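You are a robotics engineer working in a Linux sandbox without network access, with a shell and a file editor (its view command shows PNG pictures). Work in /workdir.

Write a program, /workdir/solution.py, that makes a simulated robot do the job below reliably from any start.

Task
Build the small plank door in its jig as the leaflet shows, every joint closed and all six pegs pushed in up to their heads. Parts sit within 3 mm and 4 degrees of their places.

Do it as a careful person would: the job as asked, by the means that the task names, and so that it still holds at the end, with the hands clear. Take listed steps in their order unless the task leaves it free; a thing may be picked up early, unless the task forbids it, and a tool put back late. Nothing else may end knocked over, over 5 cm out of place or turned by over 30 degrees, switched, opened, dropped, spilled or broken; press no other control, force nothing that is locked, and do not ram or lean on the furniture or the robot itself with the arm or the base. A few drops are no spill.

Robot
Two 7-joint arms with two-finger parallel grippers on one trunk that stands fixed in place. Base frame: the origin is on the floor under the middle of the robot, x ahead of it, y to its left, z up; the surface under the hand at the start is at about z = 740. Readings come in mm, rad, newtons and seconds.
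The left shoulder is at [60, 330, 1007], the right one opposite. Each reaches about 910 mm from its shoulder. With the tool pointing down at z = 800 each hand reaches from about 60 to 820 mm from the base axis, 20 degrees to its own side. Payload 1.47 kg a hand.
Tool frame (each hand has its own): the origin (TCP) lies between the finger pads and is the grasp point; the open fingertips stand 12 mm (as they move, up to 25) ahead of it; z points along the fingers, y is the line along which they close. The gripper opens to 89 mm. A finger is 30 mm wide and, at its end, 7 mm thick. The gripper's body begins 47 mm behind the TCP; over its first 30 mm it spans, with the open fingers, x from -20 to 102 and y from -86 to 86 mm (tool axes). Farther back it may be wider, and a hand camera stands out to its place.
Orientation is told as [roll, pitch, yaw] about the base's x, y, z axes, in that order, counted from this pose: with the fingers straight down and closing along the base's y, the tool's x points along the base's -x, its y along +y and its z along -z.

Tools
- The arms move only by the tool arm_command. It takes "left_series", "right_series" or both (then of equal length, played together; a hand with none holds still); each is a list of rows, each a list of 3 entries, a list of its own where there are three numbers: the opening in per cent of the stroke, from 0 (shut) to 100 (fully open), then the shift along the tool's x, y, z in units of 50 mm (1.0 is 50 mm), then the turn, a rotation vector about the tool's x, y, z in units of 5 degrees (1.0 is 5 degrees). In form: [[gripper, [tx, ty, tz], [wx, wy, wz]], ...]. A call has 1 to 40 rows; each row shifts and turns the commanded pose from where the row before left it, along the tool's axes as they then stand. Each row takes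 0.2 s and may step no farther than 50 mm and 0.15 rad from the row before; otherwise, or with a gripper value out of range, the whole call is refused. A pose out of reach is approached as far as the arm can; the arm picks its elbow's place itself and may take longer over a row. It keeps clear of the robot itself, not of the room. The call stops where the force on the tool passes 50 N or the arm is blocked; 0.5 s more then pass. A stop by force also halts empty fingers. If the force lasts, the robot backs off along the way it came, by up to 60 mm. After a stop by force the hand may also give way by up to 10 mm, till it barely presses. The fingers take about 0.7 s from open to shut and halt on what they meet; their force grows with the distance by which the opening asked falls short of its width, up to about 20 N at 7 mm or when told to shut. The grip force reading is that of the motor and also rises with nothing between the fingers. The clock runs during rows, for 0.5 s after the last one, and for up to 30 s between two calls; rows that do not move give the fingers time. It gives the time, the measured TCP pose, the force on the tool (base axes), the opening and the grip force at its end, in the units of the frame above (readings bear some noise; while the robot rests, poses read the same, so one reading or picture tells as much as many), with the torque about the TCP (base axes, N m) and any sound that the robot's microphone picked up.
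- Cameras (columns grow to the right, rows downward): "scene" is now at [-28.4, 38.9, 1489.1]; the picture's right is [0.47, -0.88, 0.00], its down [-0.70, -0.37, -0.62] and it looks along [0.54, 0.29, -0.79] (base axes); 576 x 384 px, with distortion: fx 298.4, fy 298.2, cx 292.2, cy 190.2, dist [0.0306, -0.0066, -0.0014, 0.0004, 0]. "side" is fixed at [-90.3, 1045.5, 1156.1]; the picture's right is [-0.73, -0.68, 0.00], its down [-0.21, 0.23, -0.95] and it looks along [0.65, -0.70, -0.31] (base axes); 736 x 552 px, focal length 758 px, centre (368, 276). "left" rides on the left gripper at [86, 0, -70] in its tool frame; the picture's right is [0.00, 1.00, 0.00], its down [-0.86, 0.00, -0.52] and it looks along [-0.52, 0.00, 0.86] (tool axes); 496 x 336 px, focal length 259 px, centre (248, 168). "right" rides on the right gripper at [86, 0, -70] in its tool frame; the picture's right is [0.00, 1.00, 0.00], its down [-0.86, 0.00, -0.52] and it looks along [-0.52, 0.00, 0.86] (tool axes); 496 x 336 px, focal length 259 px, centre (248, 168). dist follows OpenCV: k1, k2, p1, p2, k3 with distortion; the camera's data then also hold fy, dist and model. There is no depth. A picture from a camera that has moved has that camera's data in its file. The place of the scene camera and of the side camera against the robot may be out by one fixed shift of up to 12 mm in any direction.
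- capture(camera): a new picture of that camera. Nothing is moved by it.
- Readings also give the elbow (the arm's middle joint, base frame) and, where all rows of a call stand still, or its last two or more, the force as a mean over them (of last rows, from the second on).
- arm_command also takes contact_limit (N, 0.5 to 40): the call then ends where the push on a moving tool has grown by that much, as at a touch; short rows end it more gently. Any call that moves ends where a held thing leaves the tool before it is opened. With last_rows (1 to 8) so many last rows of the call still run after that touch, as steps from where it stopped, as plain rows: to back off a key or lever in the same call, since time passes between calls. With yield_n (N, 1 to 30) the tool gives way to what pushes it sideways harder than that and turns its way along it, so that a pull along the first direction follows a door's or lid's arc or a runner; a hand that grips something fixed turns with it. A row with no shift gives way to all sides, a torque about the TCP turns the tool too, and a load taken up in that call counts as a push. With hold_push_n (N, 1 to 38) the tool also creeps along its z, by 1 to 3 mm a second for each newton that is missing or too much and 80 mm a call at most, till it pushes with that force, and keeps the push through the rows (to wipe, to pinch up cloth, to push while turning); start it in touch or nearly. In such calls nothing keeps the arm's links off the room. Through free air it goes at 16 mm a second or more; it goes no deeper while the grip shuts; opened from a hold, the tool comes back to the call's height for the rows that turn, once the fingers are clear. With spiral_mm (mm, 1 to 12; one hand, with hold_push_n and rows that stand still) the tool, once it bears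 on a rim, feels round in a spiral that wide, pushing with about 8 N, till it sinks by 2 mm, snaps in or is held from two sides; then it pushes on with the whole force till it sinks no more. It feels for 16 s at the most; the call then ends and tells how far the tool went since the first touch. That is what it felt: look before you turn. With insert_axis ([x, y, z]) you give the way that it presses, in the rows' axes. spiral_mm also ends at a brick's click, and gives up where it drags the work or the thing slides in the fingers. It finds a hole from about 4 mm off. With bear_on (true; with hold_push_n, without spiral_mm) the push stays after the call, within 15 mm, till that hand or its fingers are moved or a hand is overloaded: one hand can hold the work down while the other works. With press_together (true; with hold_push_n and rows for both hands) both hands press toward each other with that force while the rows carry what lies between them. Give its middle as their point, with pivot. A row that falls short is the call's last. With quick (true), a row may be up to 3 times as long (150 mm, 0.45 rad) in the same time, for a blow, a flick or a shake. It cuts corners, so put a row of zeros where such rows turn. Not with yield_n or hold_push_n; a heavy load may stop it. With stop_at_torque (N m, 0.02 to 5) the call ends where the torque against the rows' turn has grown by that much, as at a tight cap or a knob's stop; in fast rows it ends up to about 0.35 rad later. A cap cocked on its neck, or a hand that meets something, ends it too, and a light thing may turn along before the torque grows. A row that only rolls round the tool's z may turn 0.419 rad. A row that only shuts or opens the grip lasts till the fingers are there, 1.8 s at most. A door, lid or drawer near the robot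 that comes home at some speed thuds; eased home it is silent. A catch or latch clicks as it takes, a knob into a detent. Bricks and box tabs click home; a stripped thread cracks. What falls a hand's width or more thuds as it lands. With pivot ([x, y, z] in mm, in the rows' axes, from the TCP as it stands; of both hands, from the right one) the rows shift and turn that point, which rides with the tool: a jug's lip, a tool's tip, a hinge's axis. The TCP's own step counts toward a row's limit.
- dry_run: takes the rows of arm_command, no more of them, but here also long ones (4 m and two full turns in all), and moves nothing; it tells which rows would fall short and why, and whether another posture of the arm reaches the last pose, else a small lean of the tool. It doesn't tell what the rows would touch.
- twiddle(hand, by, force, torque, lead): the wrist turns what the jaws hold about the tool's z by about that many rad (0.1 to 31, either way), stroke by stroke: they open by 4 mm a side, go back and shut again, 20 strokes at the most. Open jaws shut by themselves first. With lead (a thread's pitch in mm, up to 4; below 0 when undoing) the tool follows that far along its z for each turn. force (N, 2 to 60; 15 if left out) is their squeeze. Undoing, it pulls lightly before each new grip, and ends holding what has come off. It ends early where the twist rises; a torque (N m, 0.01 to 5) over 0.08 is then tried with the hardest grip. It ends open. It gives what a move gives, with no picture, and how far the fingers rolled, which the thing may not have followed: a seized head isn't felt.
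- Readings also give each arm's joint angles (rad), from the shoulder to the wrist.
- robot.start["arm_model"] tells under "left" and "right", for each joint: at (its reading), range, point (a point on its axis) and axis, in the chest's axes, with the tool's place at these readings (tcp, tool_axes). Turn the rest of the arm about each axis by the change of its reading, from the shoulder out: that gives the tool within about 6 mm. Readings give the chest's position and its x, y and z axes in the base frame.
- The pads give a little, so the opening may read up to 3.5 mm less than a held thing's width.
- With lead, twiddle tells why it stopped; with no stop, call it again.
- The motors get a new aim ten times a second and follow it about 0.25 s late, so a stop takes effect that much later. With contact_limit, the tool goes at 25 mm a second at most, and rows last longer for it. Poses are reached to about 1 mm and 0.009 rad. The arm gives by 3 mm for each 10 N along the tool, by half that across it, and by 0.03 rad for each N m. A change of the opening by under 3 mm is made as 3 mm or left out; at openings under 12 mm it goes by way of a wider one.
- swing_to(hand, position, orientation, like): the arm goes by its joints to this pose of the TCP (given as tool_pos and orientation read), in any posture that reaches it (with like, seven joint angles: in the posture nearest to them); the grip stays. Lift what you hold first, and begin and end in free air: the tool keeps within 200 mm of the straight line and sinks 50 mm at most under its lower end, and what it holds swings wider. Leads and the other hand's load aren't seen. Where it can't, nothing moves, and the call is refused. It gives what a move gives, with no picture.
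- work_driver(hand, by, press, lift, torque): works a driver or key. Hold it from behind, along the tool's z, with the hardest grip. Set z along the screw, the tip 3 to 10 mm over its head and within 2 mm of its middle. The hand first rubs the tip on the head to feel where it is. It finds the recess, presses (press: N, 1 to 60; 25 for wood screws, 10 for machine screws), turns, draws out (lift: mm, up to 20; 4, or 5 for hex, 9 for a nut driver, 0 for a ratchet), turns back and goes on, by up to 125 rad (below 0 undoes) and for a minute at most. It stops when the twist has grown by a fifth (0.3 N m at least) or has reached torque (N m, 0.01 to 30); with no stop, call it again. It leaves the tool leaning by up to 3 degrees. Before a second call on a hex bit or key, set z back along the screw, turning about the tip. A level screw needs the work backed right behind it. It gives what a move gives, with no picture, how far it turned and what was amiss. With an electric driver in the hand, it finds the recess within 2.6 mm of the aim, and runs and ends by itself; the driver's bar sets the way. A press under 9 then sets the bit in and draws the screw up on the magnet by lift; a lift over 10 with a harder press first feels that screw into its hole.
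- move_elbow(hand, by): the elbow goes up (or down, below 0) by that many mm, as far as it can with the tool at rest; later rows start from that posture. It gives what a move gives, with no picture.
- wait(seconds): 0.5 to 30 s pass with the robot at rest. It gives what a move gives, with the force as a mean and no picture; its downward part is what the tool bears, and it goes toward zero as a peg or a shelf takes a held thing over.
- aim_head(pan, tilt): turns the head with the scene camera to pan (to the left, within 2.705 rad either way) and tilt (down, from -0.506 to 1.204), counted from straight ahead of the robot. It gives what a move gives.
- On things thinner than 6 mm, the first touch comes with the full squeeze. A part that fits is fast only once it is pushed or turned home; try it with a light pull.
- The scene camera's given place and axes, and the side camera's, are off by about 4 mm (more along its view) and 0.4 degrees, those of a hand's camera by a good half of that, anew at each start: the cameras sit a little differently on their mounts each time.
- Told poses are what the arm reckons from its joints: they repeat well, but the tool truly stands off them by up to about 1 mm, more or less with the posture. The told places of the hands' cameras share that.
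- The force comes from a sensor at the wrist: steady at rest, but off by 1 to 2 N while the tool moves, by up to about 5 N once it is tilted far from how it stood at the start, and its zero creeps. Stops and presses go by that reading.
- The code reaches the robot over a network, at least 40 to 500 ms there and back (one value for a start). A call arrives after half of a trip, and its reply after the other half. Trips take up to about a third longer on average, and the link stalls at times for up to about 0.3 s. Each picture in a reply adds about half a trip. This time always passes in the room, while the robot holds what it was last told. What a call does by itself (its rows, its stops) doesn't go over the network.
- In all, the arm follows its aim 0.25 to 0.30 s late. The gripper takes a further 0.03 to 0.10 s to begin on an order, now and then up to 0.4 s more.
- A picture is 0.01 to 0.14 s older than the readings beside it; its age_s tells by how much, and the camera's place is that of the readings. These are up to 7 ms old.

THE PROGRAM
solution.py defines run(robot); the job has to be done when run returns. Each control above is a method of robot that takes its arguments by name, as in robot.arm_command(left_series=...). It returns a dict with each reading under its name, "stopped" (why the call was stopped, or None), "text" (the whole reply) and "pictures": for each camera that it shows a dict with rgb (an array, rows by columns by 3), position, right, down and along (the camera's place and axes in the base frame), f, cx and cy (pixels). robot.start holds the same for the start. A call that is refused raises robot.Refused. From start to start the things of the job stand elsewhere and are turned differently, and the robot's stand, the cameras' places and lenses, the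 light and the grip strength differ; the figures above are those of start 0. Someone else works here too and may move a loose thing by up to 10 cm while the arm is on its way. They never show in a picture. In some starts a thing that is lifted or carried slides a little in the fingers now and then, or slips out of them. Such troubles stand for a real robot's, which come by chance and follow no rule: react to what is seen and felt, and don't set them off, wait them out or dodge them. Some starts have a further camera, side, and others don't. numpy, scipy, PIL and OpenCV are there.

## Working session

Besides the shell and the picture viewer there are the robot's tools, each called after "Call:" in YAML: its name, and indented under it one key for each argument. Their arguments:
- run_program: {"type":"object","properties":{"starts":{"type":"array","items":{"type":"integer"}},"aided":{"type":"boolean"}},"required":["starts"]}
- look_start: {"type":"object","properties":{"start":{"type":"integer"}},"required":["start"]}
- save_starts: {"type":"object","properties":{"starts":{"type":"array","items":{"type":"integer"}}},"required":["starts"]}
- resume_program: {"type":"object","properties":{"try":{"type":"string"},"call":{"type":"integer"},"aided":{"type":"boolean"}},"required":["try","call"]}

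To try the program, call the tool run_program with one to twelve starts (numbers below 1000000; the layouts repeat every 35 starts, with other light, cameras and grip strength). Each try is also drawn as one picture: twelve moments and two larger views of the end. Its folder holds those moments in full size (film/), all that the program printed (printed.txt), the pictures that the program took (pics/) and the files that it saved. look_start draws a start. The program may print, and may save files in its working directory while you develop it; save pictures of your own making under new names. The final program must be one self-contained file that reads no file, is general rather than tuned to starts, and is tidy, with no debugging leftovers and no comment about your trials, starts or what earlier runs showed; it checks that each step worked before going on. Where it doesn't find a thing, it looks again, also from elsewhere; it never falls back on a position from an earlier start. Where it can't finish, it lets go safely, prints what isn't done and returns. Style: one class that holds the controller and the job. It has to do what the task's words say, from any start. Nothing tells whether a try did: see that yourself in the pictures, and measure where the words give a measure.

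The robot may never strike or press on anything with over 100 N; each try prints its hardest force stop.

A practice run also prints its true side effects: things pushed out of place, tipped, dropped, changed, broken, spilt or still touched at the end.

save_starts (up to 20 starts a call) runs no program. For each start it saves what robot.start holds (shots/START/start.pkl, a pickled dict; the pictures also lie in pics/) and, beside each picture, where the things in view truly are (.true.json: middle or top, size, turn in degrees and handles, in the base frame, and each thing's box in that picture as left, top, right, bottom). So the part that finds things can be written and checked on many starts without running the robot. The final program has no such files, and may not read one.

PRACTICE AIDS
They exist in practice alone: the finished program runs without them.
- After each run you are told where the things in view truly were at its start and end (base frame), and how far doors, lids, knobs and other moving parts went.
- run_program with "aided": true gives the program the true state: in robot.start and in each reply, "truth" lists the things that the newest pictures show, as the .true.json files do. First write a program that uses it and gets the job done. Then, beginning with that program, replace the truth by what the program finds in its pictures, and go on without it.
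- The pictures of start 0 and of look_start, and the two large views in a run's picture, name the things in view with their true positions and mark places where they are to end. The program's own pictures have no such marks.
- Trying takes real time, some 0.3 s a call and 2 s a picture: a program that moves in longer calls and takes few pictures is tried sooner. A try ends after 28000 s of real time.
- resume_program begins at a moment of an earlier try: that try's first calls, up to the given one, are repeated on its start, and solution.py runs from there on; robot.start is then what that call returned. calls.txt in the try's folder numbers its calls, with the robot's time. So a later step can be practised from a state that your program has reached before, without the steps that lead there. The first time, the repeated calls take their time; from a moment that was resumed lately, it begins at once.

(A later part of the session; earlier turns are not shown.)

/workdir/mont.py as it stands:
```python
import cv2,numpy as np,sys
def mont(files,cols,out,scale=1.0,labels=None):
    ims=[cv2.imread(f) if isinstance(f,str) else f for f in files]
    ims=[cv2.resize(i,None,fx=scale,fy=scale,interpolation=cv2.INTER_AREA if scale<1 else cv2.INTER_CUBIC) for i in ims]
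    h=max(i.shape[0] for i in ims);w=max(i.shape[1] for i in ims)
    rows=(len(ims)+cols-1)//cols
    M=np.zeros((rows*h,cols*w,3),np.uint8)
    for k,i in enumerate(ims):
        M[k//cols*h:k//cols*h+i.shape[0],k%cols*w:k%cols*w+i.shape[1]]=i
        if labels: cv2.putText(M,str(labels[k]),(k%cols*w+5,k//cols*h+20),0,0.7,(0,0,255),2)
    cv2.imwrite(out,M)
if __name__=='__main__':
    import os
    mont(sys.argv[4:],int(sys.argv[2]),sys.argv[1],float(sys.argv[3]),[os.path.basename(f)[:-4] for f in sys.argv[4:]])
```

View /workdir/view/side0.png

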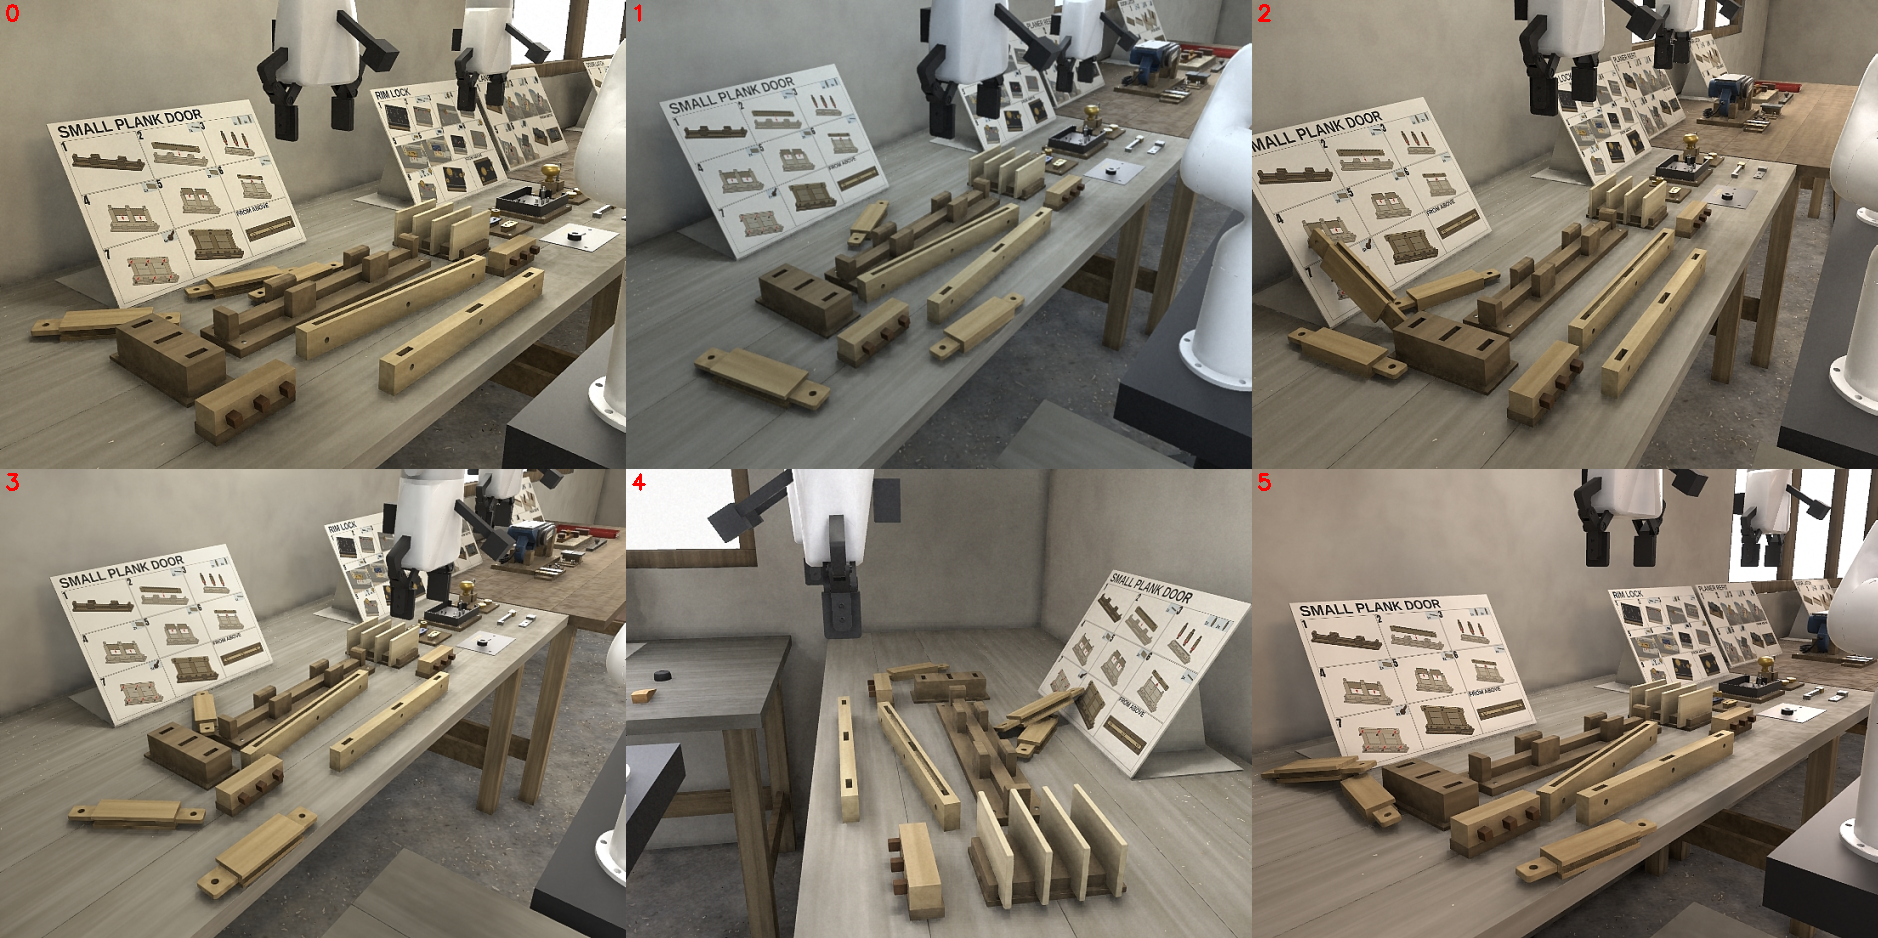

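View /workdir/view/side1.png

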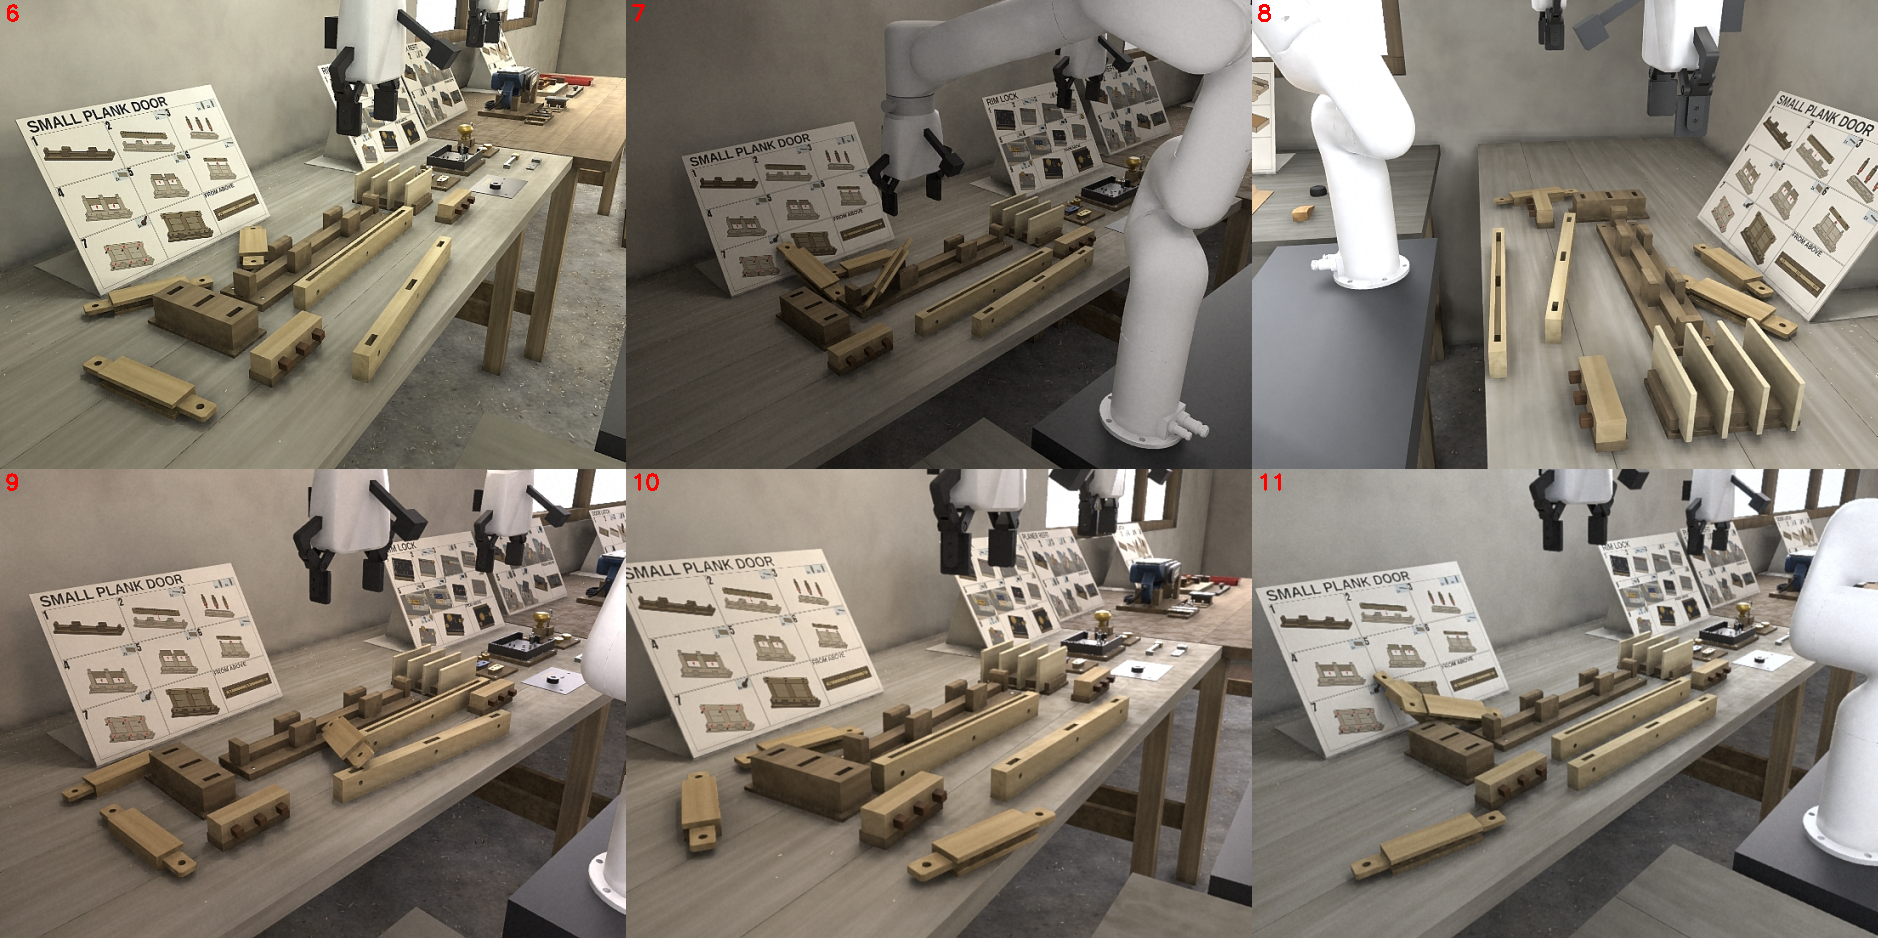

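View /workdir/view/side2.png

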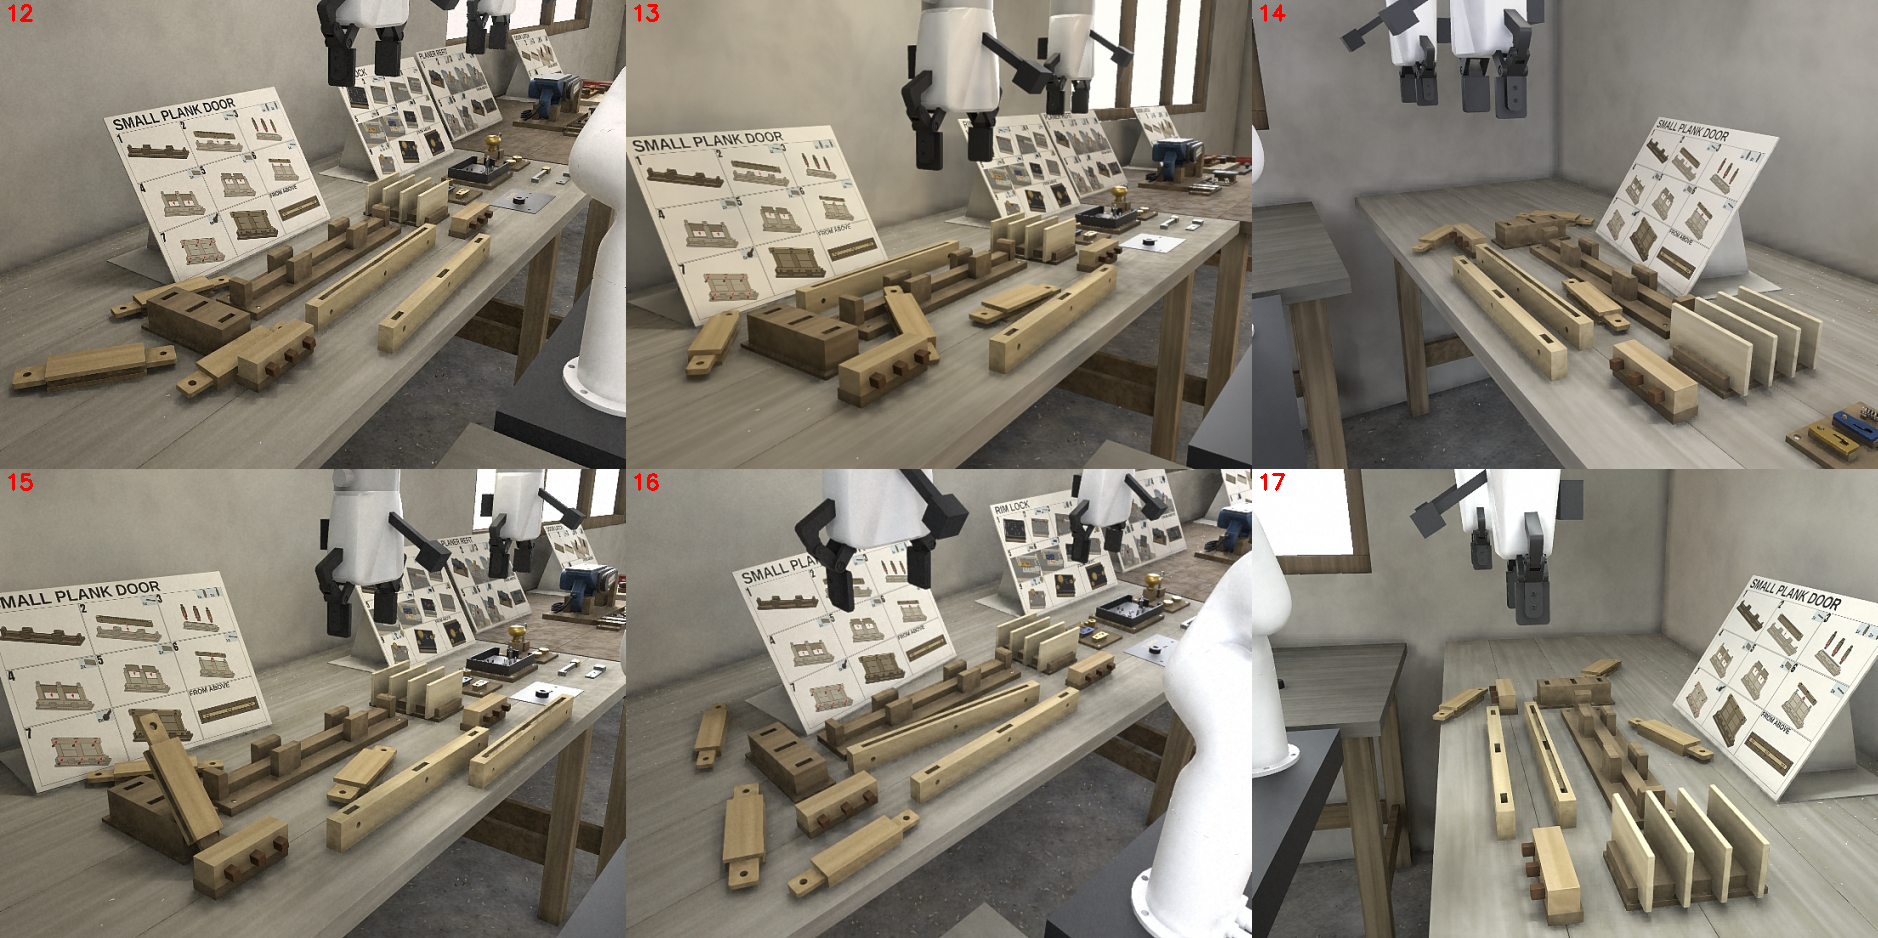

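View /workdir/view/side3.png

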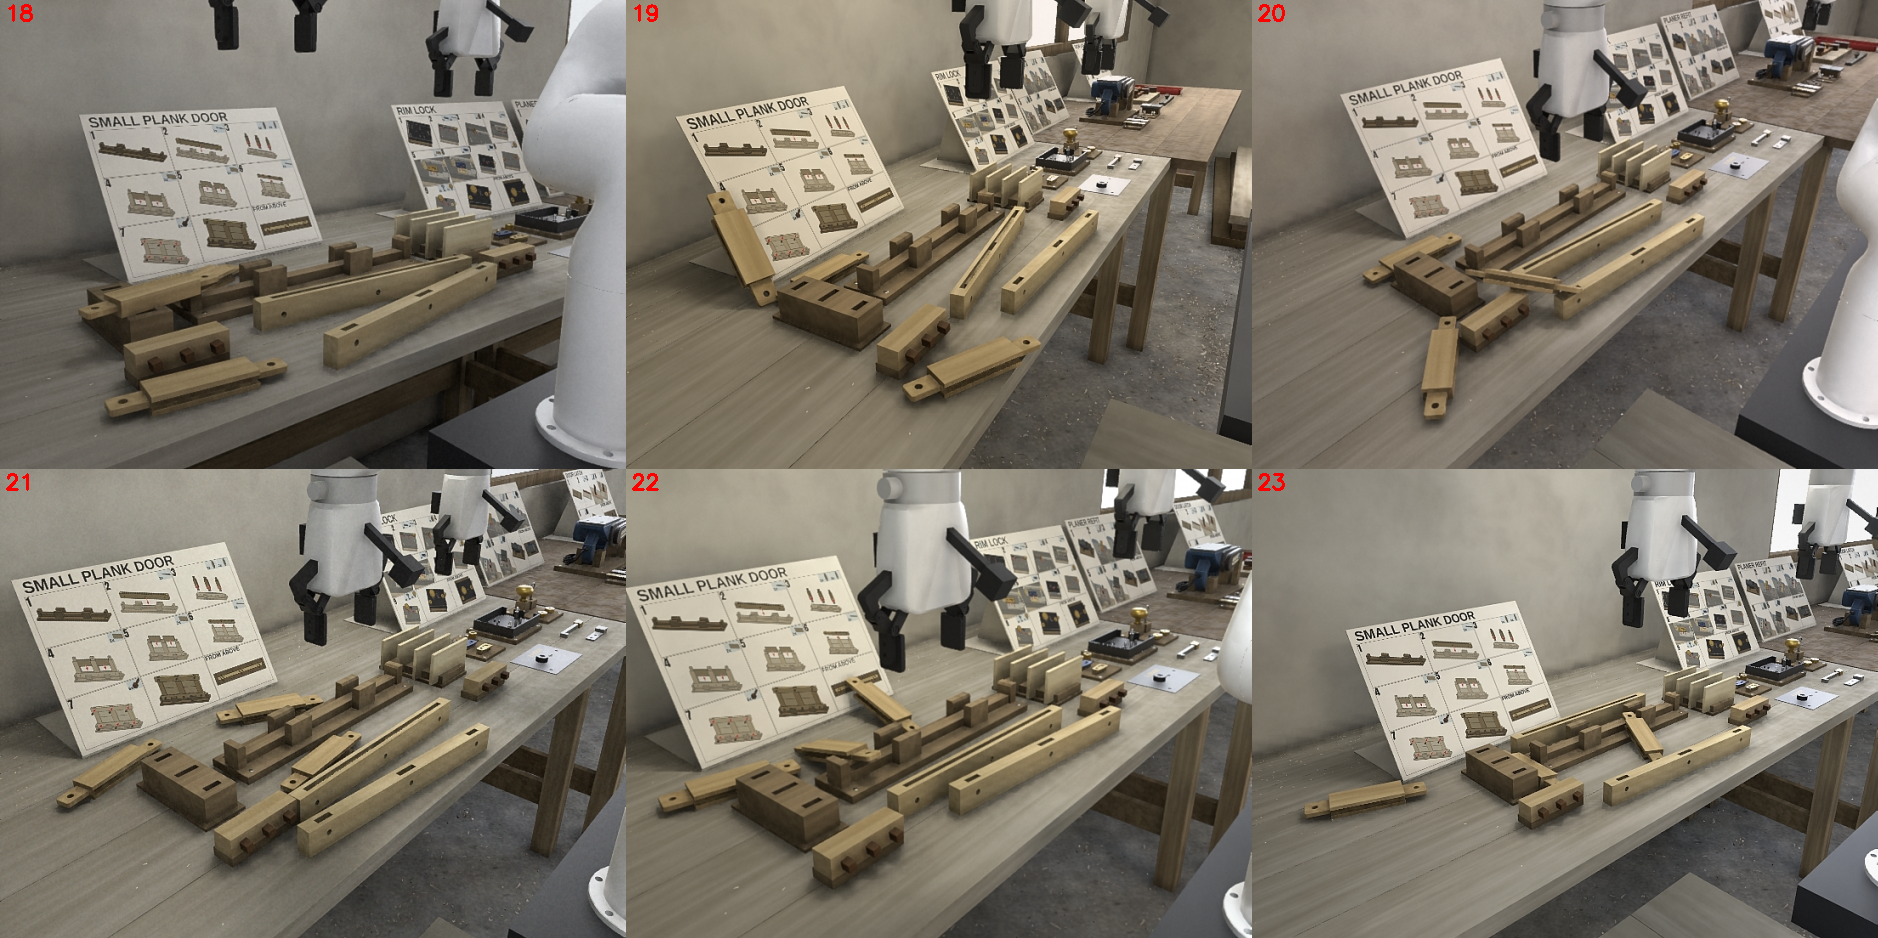

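View /workdir/view/side4.png

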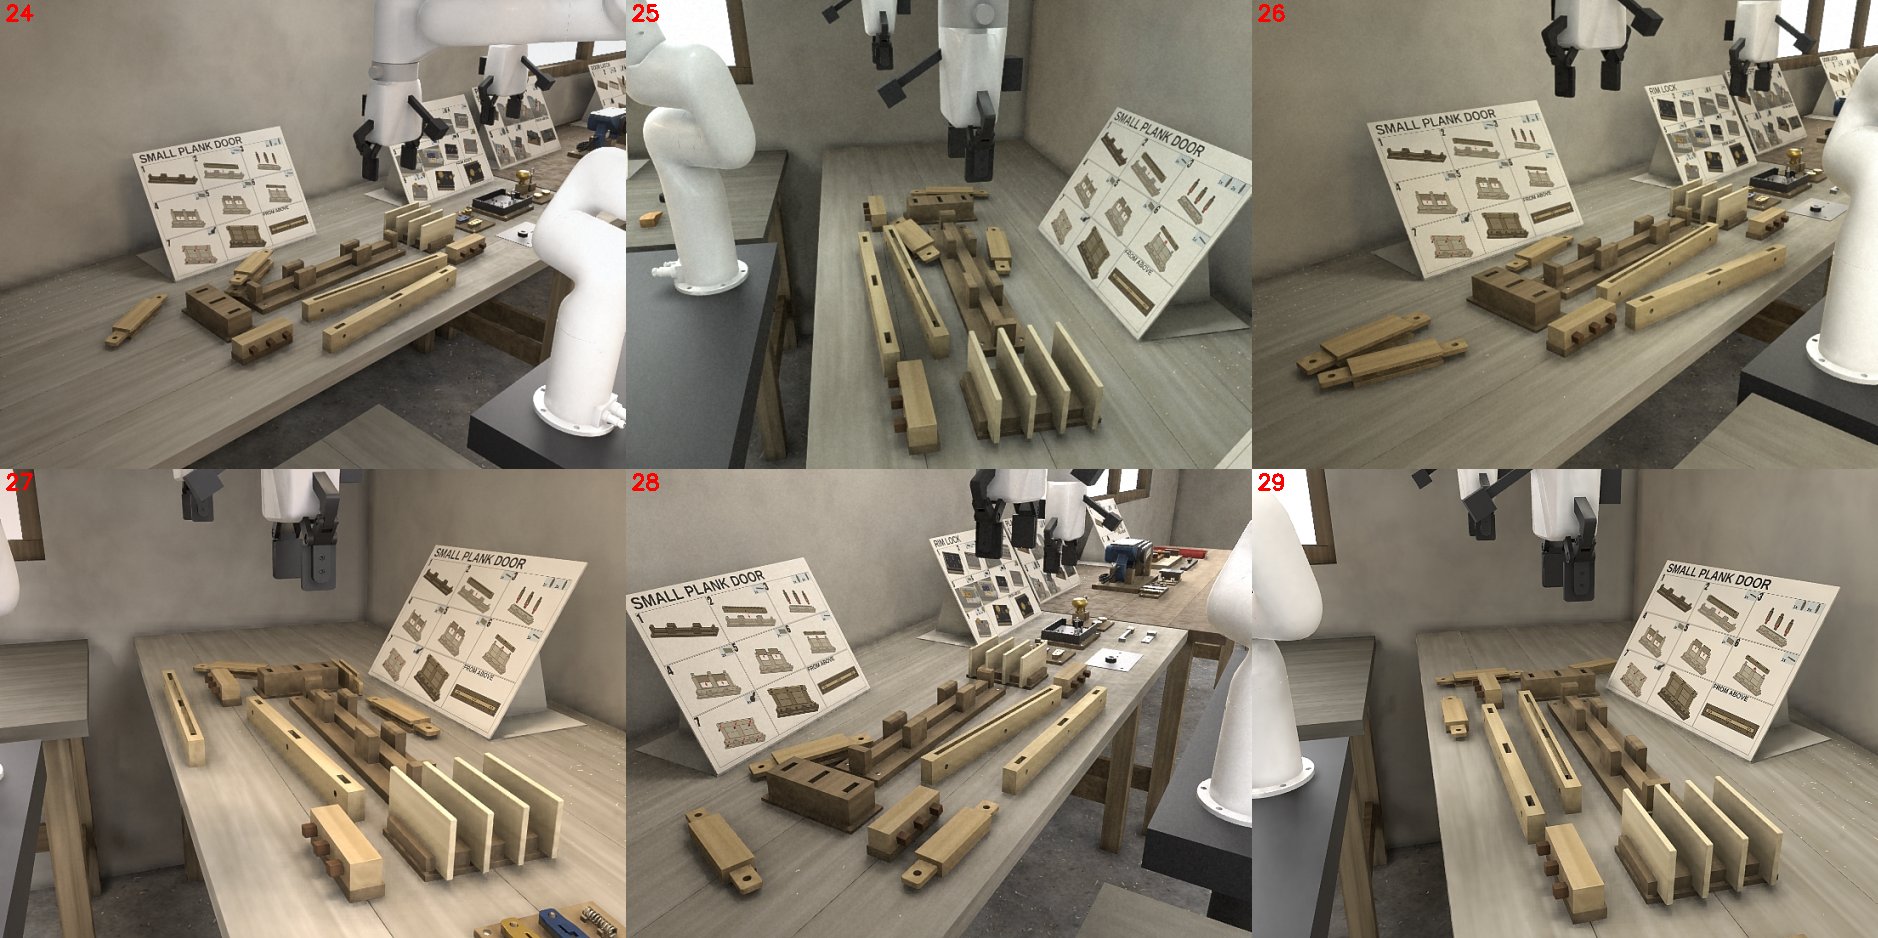

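View /workdir/view/side5.png

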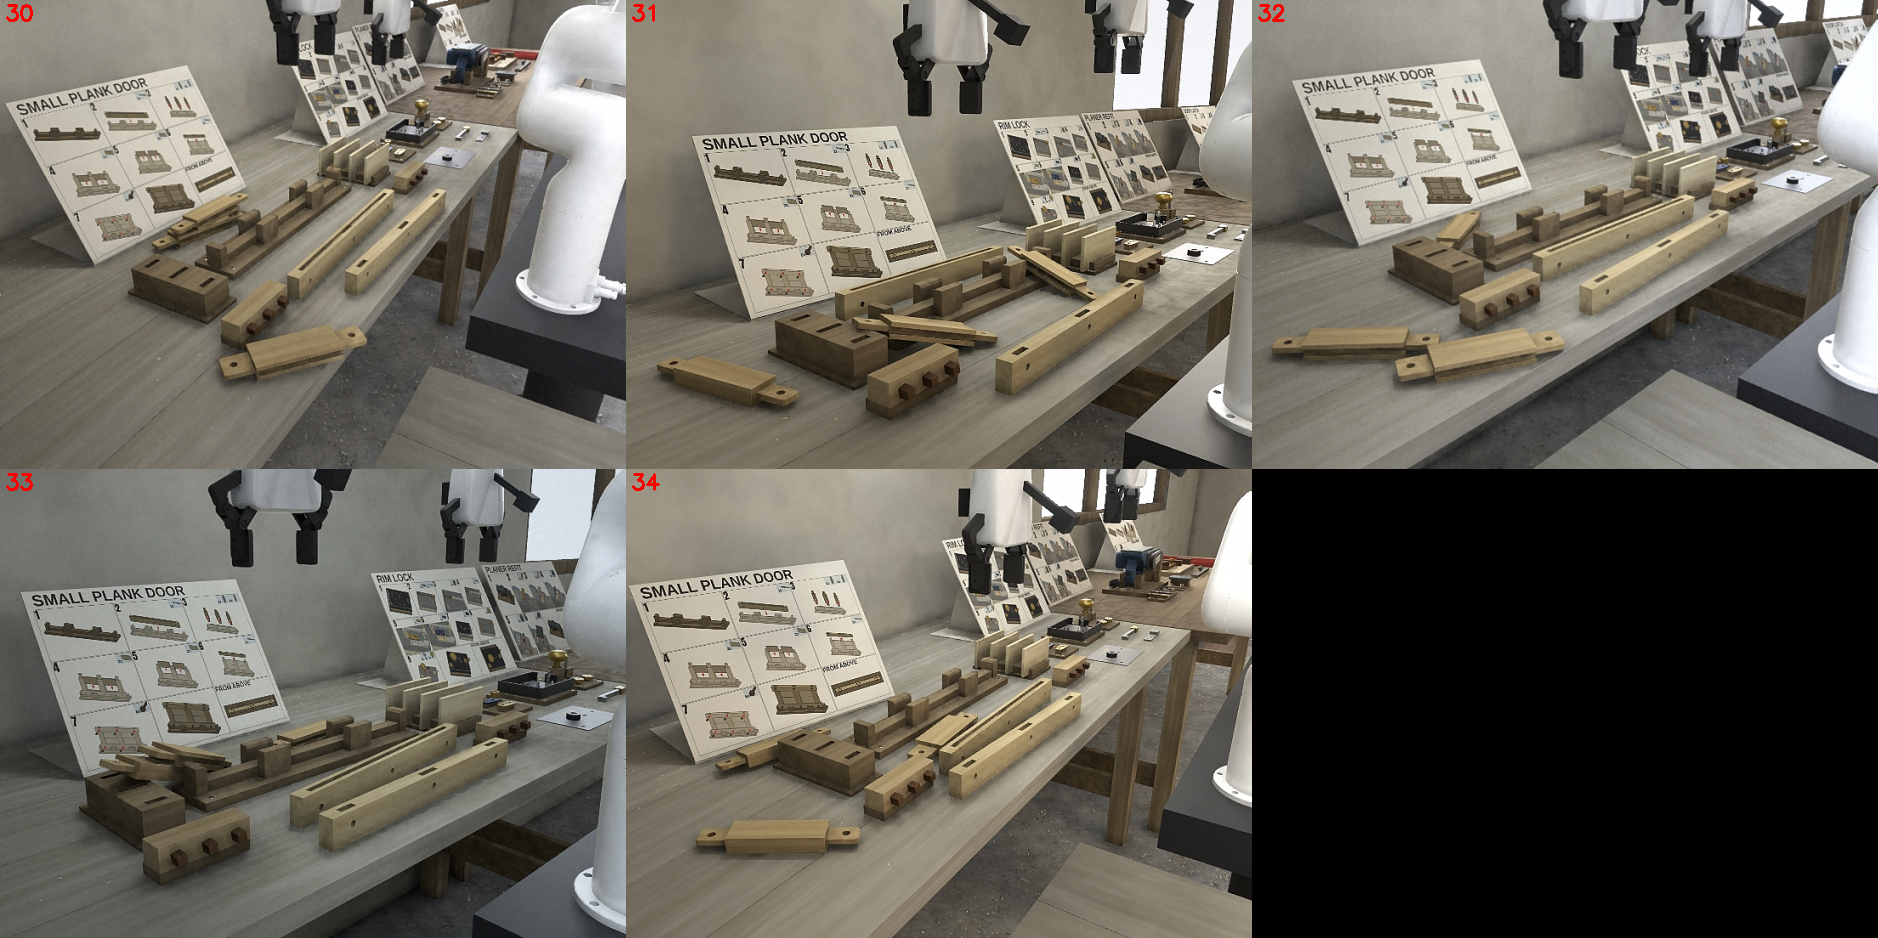

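```bash
cd /workdir; mkdir -p dev; cat > dev/base0.py <<'E'
import time, pickle
import numpy as np
from scipy.spatial.transform import Rotation as Rot
R0=np.diag([-1.,1,-1])
def rpy(o): return Rot.from_euler('xyz',o).as_matrix()@R0
def torpy(R): return Rot.from_matrix(R@R0.T).as_euler('xyz')
def unit(v): v=np.array(v,float); return v/np.linalg.norm(v)
CAMP=np.array([86.,0,-70]); a=np.arctan2(.5175,.8557)
CAMR=np.array([[0,1,0],[-np.cos(a),0,-np.sin(a)],[-np.sin(a),0,np.cos(a)]]).T
def campose(c,target,down):
    z=unit(np.array(target,float)-c); y=unit(np.array(down,float)-z*np.dot(z,down)); x=np.cross(y,z)
    R=np.c_[x,y,z]@CAMR.T
    return np.array(c,float)-R@CAMP,R
class B:
    def __init__(s,robot):
        s.r=robot; s.st=robot.start; s.g={'left':100,'right':100}; s.log=[]
    def pose(s,h): return np.array(s.st[h+'_tool_pos']),rpy(s.st[h+'_orientation'])
    def rows(s,h,p1,R1,step=40,rs=.12,g=None,p0=None,Ra=None):
        if p0 is None: p0,Ra=s.pose(h)
        if g is not None: s.g[h]=g
        w=Rot.from_matrix(Ra.T@R1).as_rotvec(); d=np.array(p1)-p0
        n=int(max(1,np.ceil(np.linalg.norm(d)/step),np.ceil(np.linalg.norm(w)/rs)))
        out=[];R=Ra
        for i in range(n):
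            out.append([s.g[h],list(R.T@d/n/50),list(np.degrees(w/n)/5)]); R=R@Rot.from_rotvec(w/n).as_matrix()
        return out
    def go(s,h,p1,R1,step=40,rs=.12,g=None,**k):
        rows=s.rows(h,p1,R1,step,rs,g)
        t=time.time()
        s.st=s.r.arm_command(**{h+'_series':rows},**k)
        p,R=s.pose(h)
        print('go',h,len(rows),np.round(p1,1),'err',np.round(p-p1,2),np.round(Rot.from_matrix(R@R1.T).as_rotvec(),4),s.st['stopped'],'t',s.st['time'],'real %.1f'%(time.time()-t),list(s.st.get('pictures',{})),'F',s.st[h+'_wrist_force'],'w',s.st[h+'_grip_width'])
        return s.st
    def snap(s,c):
        t=time.time()
        o=s.r.capture(camera=c); s.log.append(o); print('snap',len(s.log)-1,c,'real %.1f'%(time.time()-t),o.get('time')); return o
    def save(s): pickle.dump(s.log,open('log.pkl','wb'))
E
cat > dev/e1.py <<'E'
def run(robot):
    b=B(robot); h='left'
    print([m for m in dir(robot) if not m.startswith('_')])
    for t in robot.start.get('truth',[]): print(t)
    b.go('right',[400,-300,1050],R0)
    print(b.st['text'])
    for c,t in [((560,330,1080),(850,330,880)),((700,450,1060),(880,450,930)),((700,330,1060),(880,330,930)),((700,210,1060),(880,210,930)),((670,210,960),(840,210,820)),((670,330,960),(840,330,820)),((670,450,960),(840,450,820))]:
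        b.go(h,*campose(np.array(c,float),t,[0,0,1])); o=b.snap(h)
    print(o['text']); print(o.keys())
    for t in o.get('truth',[]): print(t)
    for p in [(640,450,880),(640,300,880),(640,150,880),(520,150,860),(520,300,860),(520,470,860),(480,590,840),(620,590,860),(560,740,830),(400,473,830)]:
        b.go(h,p,R0); b.snap(h)
    print(robot.dry_run(left_series=[[100,[-15,0,0],[0,0,0]]]))
    b.save()
E
cat dev/base0.py dev/e1.py > solution.py
```

```text
(no output)
```

Call:
run_program:
  starts: [1]
  aided: true

```text
start 1: the program ran to its end; ended at 41 s after 36 calls; force stops 0; side effects: none; picture: runs/004_start1/film.png
truly, at the start (base frame, mm): door stile middle [540.0, 323.0, 760.0], turned 82.0 degrees; door stile middle [447.0, 302.0, 760.0], turned -88.0 degrees; end rail middle [374.0, 473.0, 751.0], turned -6.0 degrees; middle rail middle [543.0, 742.0, 751.0], turned -78.0 degrees; end rail middle [738.0, 315.0, 751.0], turned -156.0 degrees; door board middle [562.0, -30.0, 781.0], turned -90.0 degrees; door board middle [602.0, -30.0, 781.0], turned -90.0 degrees; door board middle [642.0, -30.0, 781.0], turned -90.0 degrees; door board middle [682.0, -30.0, 781.0], turned -90.0 degrees; oak peg middle [470.0, 629.0, 767.0], turned -90.0 degrees; oak peg middle [470.0, 591.0, 767.0], turned -90.0 degrees; oak peg middle [470.0, 553.0, 767.0], turned -90.0 degrees; oak peg middle [470.0, 9.0, 767.0], turned -90.0 degrees; oak peg middle [470.0, -29.0, 767.0], turned -90.0 degrees; oak peg middle [470.0, -67.0, 767.0], turned -90.0 degrees; brass lever middle [570.0, -199.0, 759.0], turned -90.0 degrees
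truly, at the end (base frame, mm): door stile middle [540.0, 323.0, 760.0], turned 82.0 degrees; door stile middle [447.0, 302.0, 760.0], turned -88.0 degrees; end rail middle [374.0, 473.0, 751.0], turned -6.0 degrees; middle rail middle [543.0, 742.0, 751.0], turned -78.0 degrees; end rail middle [738.0, 315.0, 751.0], turned -156.0 degrees; door board middle [562.0, -30.0, 781.0], turned -90.0 degrees; door board middle [602.0, -30.0, 781.0], turned -90.0 degrees; door board middle [642.0, -30.0, 781.0], turned -90.0 degrees; door board middle [682.0, -30.0, 781.0], turned -90.0 degrees; oak peg middle [470.0, 629.0, 767.0], turned -90.0 degrees; oak peg middle [470.0, 591.0, 767.0], turned -90.0 degrees; oak peg middle [470.0, 553.0, 767.0], turned -90.0 degrees; oak peg middle [470.0, 9.0, 767.0], turned -90.0 degrees; oak peg middle [470.0, -29.0, 767.0], turned -90.0 degrees; oak peg middle [470.0, -67.0, 767.0], turned -90.0 degrees; lock cover middle [452.0, -275.0, 747.0], turned -90.0 degrees
m and 0.0 rad; no clear posture reaches the last pose from here)', 'left hand would fall short': 'row 1 (row 1: joint 1 at its end (1 is at the shoulder); short by 386.0 mm and 0.0 rad; no clear posture reaches the last pose from here)', 'truth': [{'name': 'door stile', 'centre': [540.0, 323.0, 760.0], 'size': [400.0, 22.0, 40.0], 'yaw': 82.0, 'tilt': 0, 'foot_top_z': [740.0, 780.0]}, {'name': 'door stile', 'centre': [447.0, 302.0, 760.0], 'size': [400.0, 22.0, 40.0], 'yaw': -88.0, 'tilt': 180, 'foot_top_z': [740.0, 780.0]}, {'name': 'end rail', 'centre': [374.0, 473.0, 751.0], 'size': [40.0, 22.0, 198.0], 'yaw': -6.0, 'tilt': 90, 'foot_top_z': [740.0, 762.0]}, {'name': 'middle rail', 'centre': [543.0, 742.0, 751.0], 'size': [50.0, 22.0, 198.0], 'yaw': -78.0, 'tilt': 90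, 'foot_top_z': [740.0, 762.0]}, {'name': 'end rail', 'centre': [738.0, 315.0, 751.0], 'size': [40.0, 22.0, 198.0], 'yaw': -156.0, 'tilt': 90, 'foot_top_z': [740.0, 762.0]}, {'name': 'door board', 'centre': [562.0, -30.0, 781.0], 'size': [132.0, 8.0, 66.0], 'yaw': -90.0, 'tilt': 0, 'foot_top_z': [748.0, 814.0]}, {'name': 'door board', 'centre': [602.0, -30.0, 781.0], 'size': [132.0, 8.0, 66.0], 'yaw': -90.0, 'tilt': 0, 'foot_top_z': [748.0, 814.0]}, {'name': 'door board', 'centre': [642.0, -30.0, 781.0], 'size': [132.0, 8.0, 66.0], 'yaw': -90.0, 'tilt': 0, 'foot_top_z': [748.0, 814.0]}, {'name': 'door board', 'centre': [682.0, -30.0, 781.0], 'size': [132.0, 8.0, 66.0], 'yaw': -90.0, 'tilt': 0, 'foot_top_z': [748.0, 814.0]}, {'name': 'oak peg', 'centre': [470.0, 629.0, 767.0], 'size': [12.0, 12.0, 44.0], 'yaw': -90.0, 'tilt': 90, 'foot_top_z': [760.0, 774.0]}, {'name': 'oak peg', 'centre': [470.0, 591.0, 767.0], 'size': [12.0, 12.0, 44.0], 'yaw': -90.0, 'tilt': 90, 'foot_top_z': [760.0, 774.0]}, {'name': 'oak peg', 'centre': [470.0, 553.0, 767.0], 'size': [12.0, 12.0, 44.0], 'yaw': -90.0, 'tilt': 90, 'foot_top_z': [760.0, 774.0]}, {'name': 'oak peg', 'centre': [470.0, 9.0, 767.0], 'size': [12.0, 12.0, 44.0], 'yaw': -90.0, 'tilt': 90, 'foot_top_z': [760.0, 774.0]}, {'name': 'oak peg', 'centre': [470.0, -29.0, 767.0], 'size': [12.0, 12.0, 44.0], 'yaw': -90.0, 'tilt': 90, 'foot_top_z': [760.0, 774.0]}, {'name': 'oak peg', 'centre': [470.0, -67.0, 767.0], 'size': [12.0, 12.0, 44.0], 'yaw': -90.0, 'tilt': 90, 'foot_top_z': [760.0, 774.0]}, {'name': 'lock cover', 'centre': [452.0, -275.0, 747.0], 'size': [150.0, 104.0, 14.0], 'yaw': -90.0, 'tilt': 0, 'foot_top_z': [740.0, 754.0]}], 'pictures': {}}
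```

```bash
cd /workdir; ls runs/004_start1 runs/004_start1/pics | head -70 | tr '\n' ' '; grep -v "^{'name" runs/004_start1/printed.txt | cut -c1-330 | head -120; head -3 runs/004_start1/calls.txt | cut -c1-300
```

```text
runs/004_start1: calls.txt film film.png log.pkl pics printed.txt solution.py  runs/004_start1/pics: 000_left.json 000_left.png 000_right.json 000_right.png 000_scene.json 000_scene.png 000_side.json 000_side.png 004_left.json 004_left.png 006_left.json 006_left.png 008_left.json 008_left.png 011_left.json 011_left.png 013_left.json 013_left.png 015_left.json 015_left.png 018_left.json 018_left.png 020_left.json 020_left.png 022_left.json 022_left.png 025_left.json 025_left.png 027_left.json 027_left.png 029_left.json 029_left.png 032_left.json 032_left.png 034_left.json 034_left.png 036_left.json 036_left.png 039_left.json 039_left.png 041_left.json 041_left.png ['Refused', 'start']
go right 8 [ 400 -300 1050] err [ 0.   0.  -0.5] [0.002 0.    0.002] None t 2.4 real 1.8 [] F [0.1, -0.4, -0.4] w 88.8
time: 2.4
left_tool_pos: [380.4, 516.2, 1073.9]
left_orientation: [0.0, 0.0, 0.0]
left_wrist_force: [0.3, 0.3, -0.4]
left_wrist_torque: [-0.05, 0.05, 0.0]
left_grip_width: 88.8
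left_grasp_force: 0.3
left_joint angles: [-1.154, -0.431, 0.499, 2.094, 0.204, 1.433, 2.419]
left_elbow: [51.0, 246.0, 1293.0]
right_tool_pos: [400.0, -300.0, 1049.5]
right_orientation: [0.002, 0.0, 0.002]
right_wrist_force: [0.1, -0.4, -0.4]
right_wrist_torque: [0.07, 0.01, 0.0]
right_grip_width: 88.8
right_grasp_force: 0.0
right_joint angles: [0.258, -0.475, -0.136, 2.25, -0.063, 1.363, -2.993]
right_elbow: [-23.2, -358.9, 1291.0]
right joints allow a turn about the tool's z of: [6.283, -0.175]
chest position: [-0.0, -0.0, 1006.9]
chest axes: [[1.0, -0.0001, 0.0], [0.0001, 1.0, 0.0], [0.0, 0.0, 1.0]]
head pan, tilt: [0.442, 0.916]
go left 9 [ 667.2  330.  1051.5] err [ 0.24  0.4  -0.09] [-0.0046  0.0061  0.001 ] None t 5.7 real 2.8 [] F [0.3, 0.6, -0.1] w 88.8
snap 0 left real 1.0 None
go left 5 [ 806.5  450.  1029.2] err [-0.11 -1.4   3.64] [ 0.0064 -0.0076 -0.0042] None t 7.7 real 1.6 [] F [0.3, 0.0, 0.1] w 88.8
snap 1 left real 0.5 None
go left 3 [ 806.5  330.  1029.2] err [ 0.09  0.4  -1.86] [0.0018 0.0004 0.0008] None t 9.5 real 0.9 [] F [0.3, 0.3, -0.1] w 88.8
snap 2 left real 0.5 None
go left 4 [ 806.5  210.  1029.2] err [ 0.29  0.8  -0.06] [0.     0.0014 0.    ] None t 12.2 real 2.1 [] F [0.2, 0.7, 0.0] w 88.8
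snap 3 left real 0.8 None
go left 3 [774.3 210.  922.5] err [ 0.36 -0.8   1.33] [-0.0028 -0.0061  0.003 ] None t 13.8 real 0.8 [] F [0.5, -0.2, -0.1] w 88.8
snap 4 left real 0.5 None
go left 4 [774.3 330.  922.5] err [-0.04 -0.5  -0.67] [-0.0047  0.006  -0.0036] None t 15.7 real 1.1 [] F [0.2, 0.0, -0.1] w 88.8
snap 5 left real 0.5 None
go left 4 [774.3 450.  922.5] err [-0.04 -0.4   0.03] [ 0.0028 -0.001  -0.001 ] None t 18.3 real 1.5 [] F [0.3, 0.6, -0.1] w 88.8
snap 6 left real 0.7 None
taken
dict_keys(['stopped', 'text', 'taken', 'truth', 'pictures'])
go left 4 [640 450 880] err [ 0.3 -0.8  0.6] [ 0.002 -0.005  0.004] None t 20.2 real 1.1 [] F [0.5, -0.5, -0.2] w 88.8
snap 7 left real 0.6 None
go left 4 [640 300 880] err [-0.8  0.8  0.6] [-0.002  0.005  0.002] None t 22.0 real 0.8 [] F [0.2, 0.5, 0.1] w 88.8
snap 8 left real 0.5 None
go left 4 [640 150 880] err [ 0.1 -0.7 -0.6] [ 0.004 -0.002  0.001] None t 23.9 real 1.0 [] F [-0.3, 0.2, -0.2] w 88.8
snap 9 left real 0.8 None
go left 4 [520 150 860] err [-0.3  1.   0.4] [-0.007 -0.     0.002] None t 25.7 real 0.8 [] F [0.0, 0.5, -0.1] w 88.8
snap 10 left real 0.5 None
go left 4 [520 300 860] err [ 0.9 -0.1  0.5] [ 0.     0.002 -0.005] None t 27.6 real 1.1 [] F [0.0, -0.1, -0.2] w 88.8
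snap 11 left real 0.6 None
go left 5 [520 470 860] err [ 0.1 -0.4  0.9] [ 0.002 -0.    -0.003] None t 29.8 real 0.8 [] F [0.2, 0.2, 0.0] w 88.8
snap 12 left real 0.7 None
go left 4 [480 590 840] err [-0.2 -0.1  0.4] [0.004 0.    0.002] None t 31.8 real 1.0 [] F [0.1, 0.2, -0.1] w 88.8
snap 13 left real 0.6 None
go left 4 [620 590 860] err [-0.6  0.5 -0.6] [-0.003 -0.     0.003] None t 34.5 real 1.3 [] F [0.1, -0.3, -0.1] w 88.8
snap 14 left real 0.5 None
go left 5 [560 740 830] err [  6.2 -14.5   2. ] [-0.002  0.002  0.   ] None t 36.7 real 1.1 [] F [0.5, -0.5, -0.2] w 88.8
snap 15 left real 0.7 None
go left 8 [400 473 830] err [ 0.8 -0.4 -0.3] [-0.002  0.    -0.002] None t 40.1 real 1.8 [] F [0.4, -0.2, 0.0] w 88.8
snap 16 left real 0.6 None
{'stopped': None, 'text': 'left hand would fall short: row 1 (row 1: joint 1 at its end (1 is at the shoulder); short by 386.0 mm and 0.0 rad; no clear posture reaches the last pose from here)', 'left hand would fall short': 'row 1 (row 1: joint 1 at its end (1 is at the shoulder); short by 386.0 mm and 0.0 rad; no clear posture
1 2.4 s arm_command
2 5.7 s arm_command
3 5.9 s capture
```

```bash
cd /workdir; python3 -c "
from mont import *
P='runs/004_start1/pics/%03d_left.png'
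mont([cv2.imread(P%i)[::-1,::-1].copy() for i in (6,8,11,18,15,13)],3,'view/a.png',1.3)
mont([cv2.imread(P%i) for i in (20,22,25,27,29,32,34,36,39)],3,'view/b.png',1.3)
"
```

```text
(no output)
```

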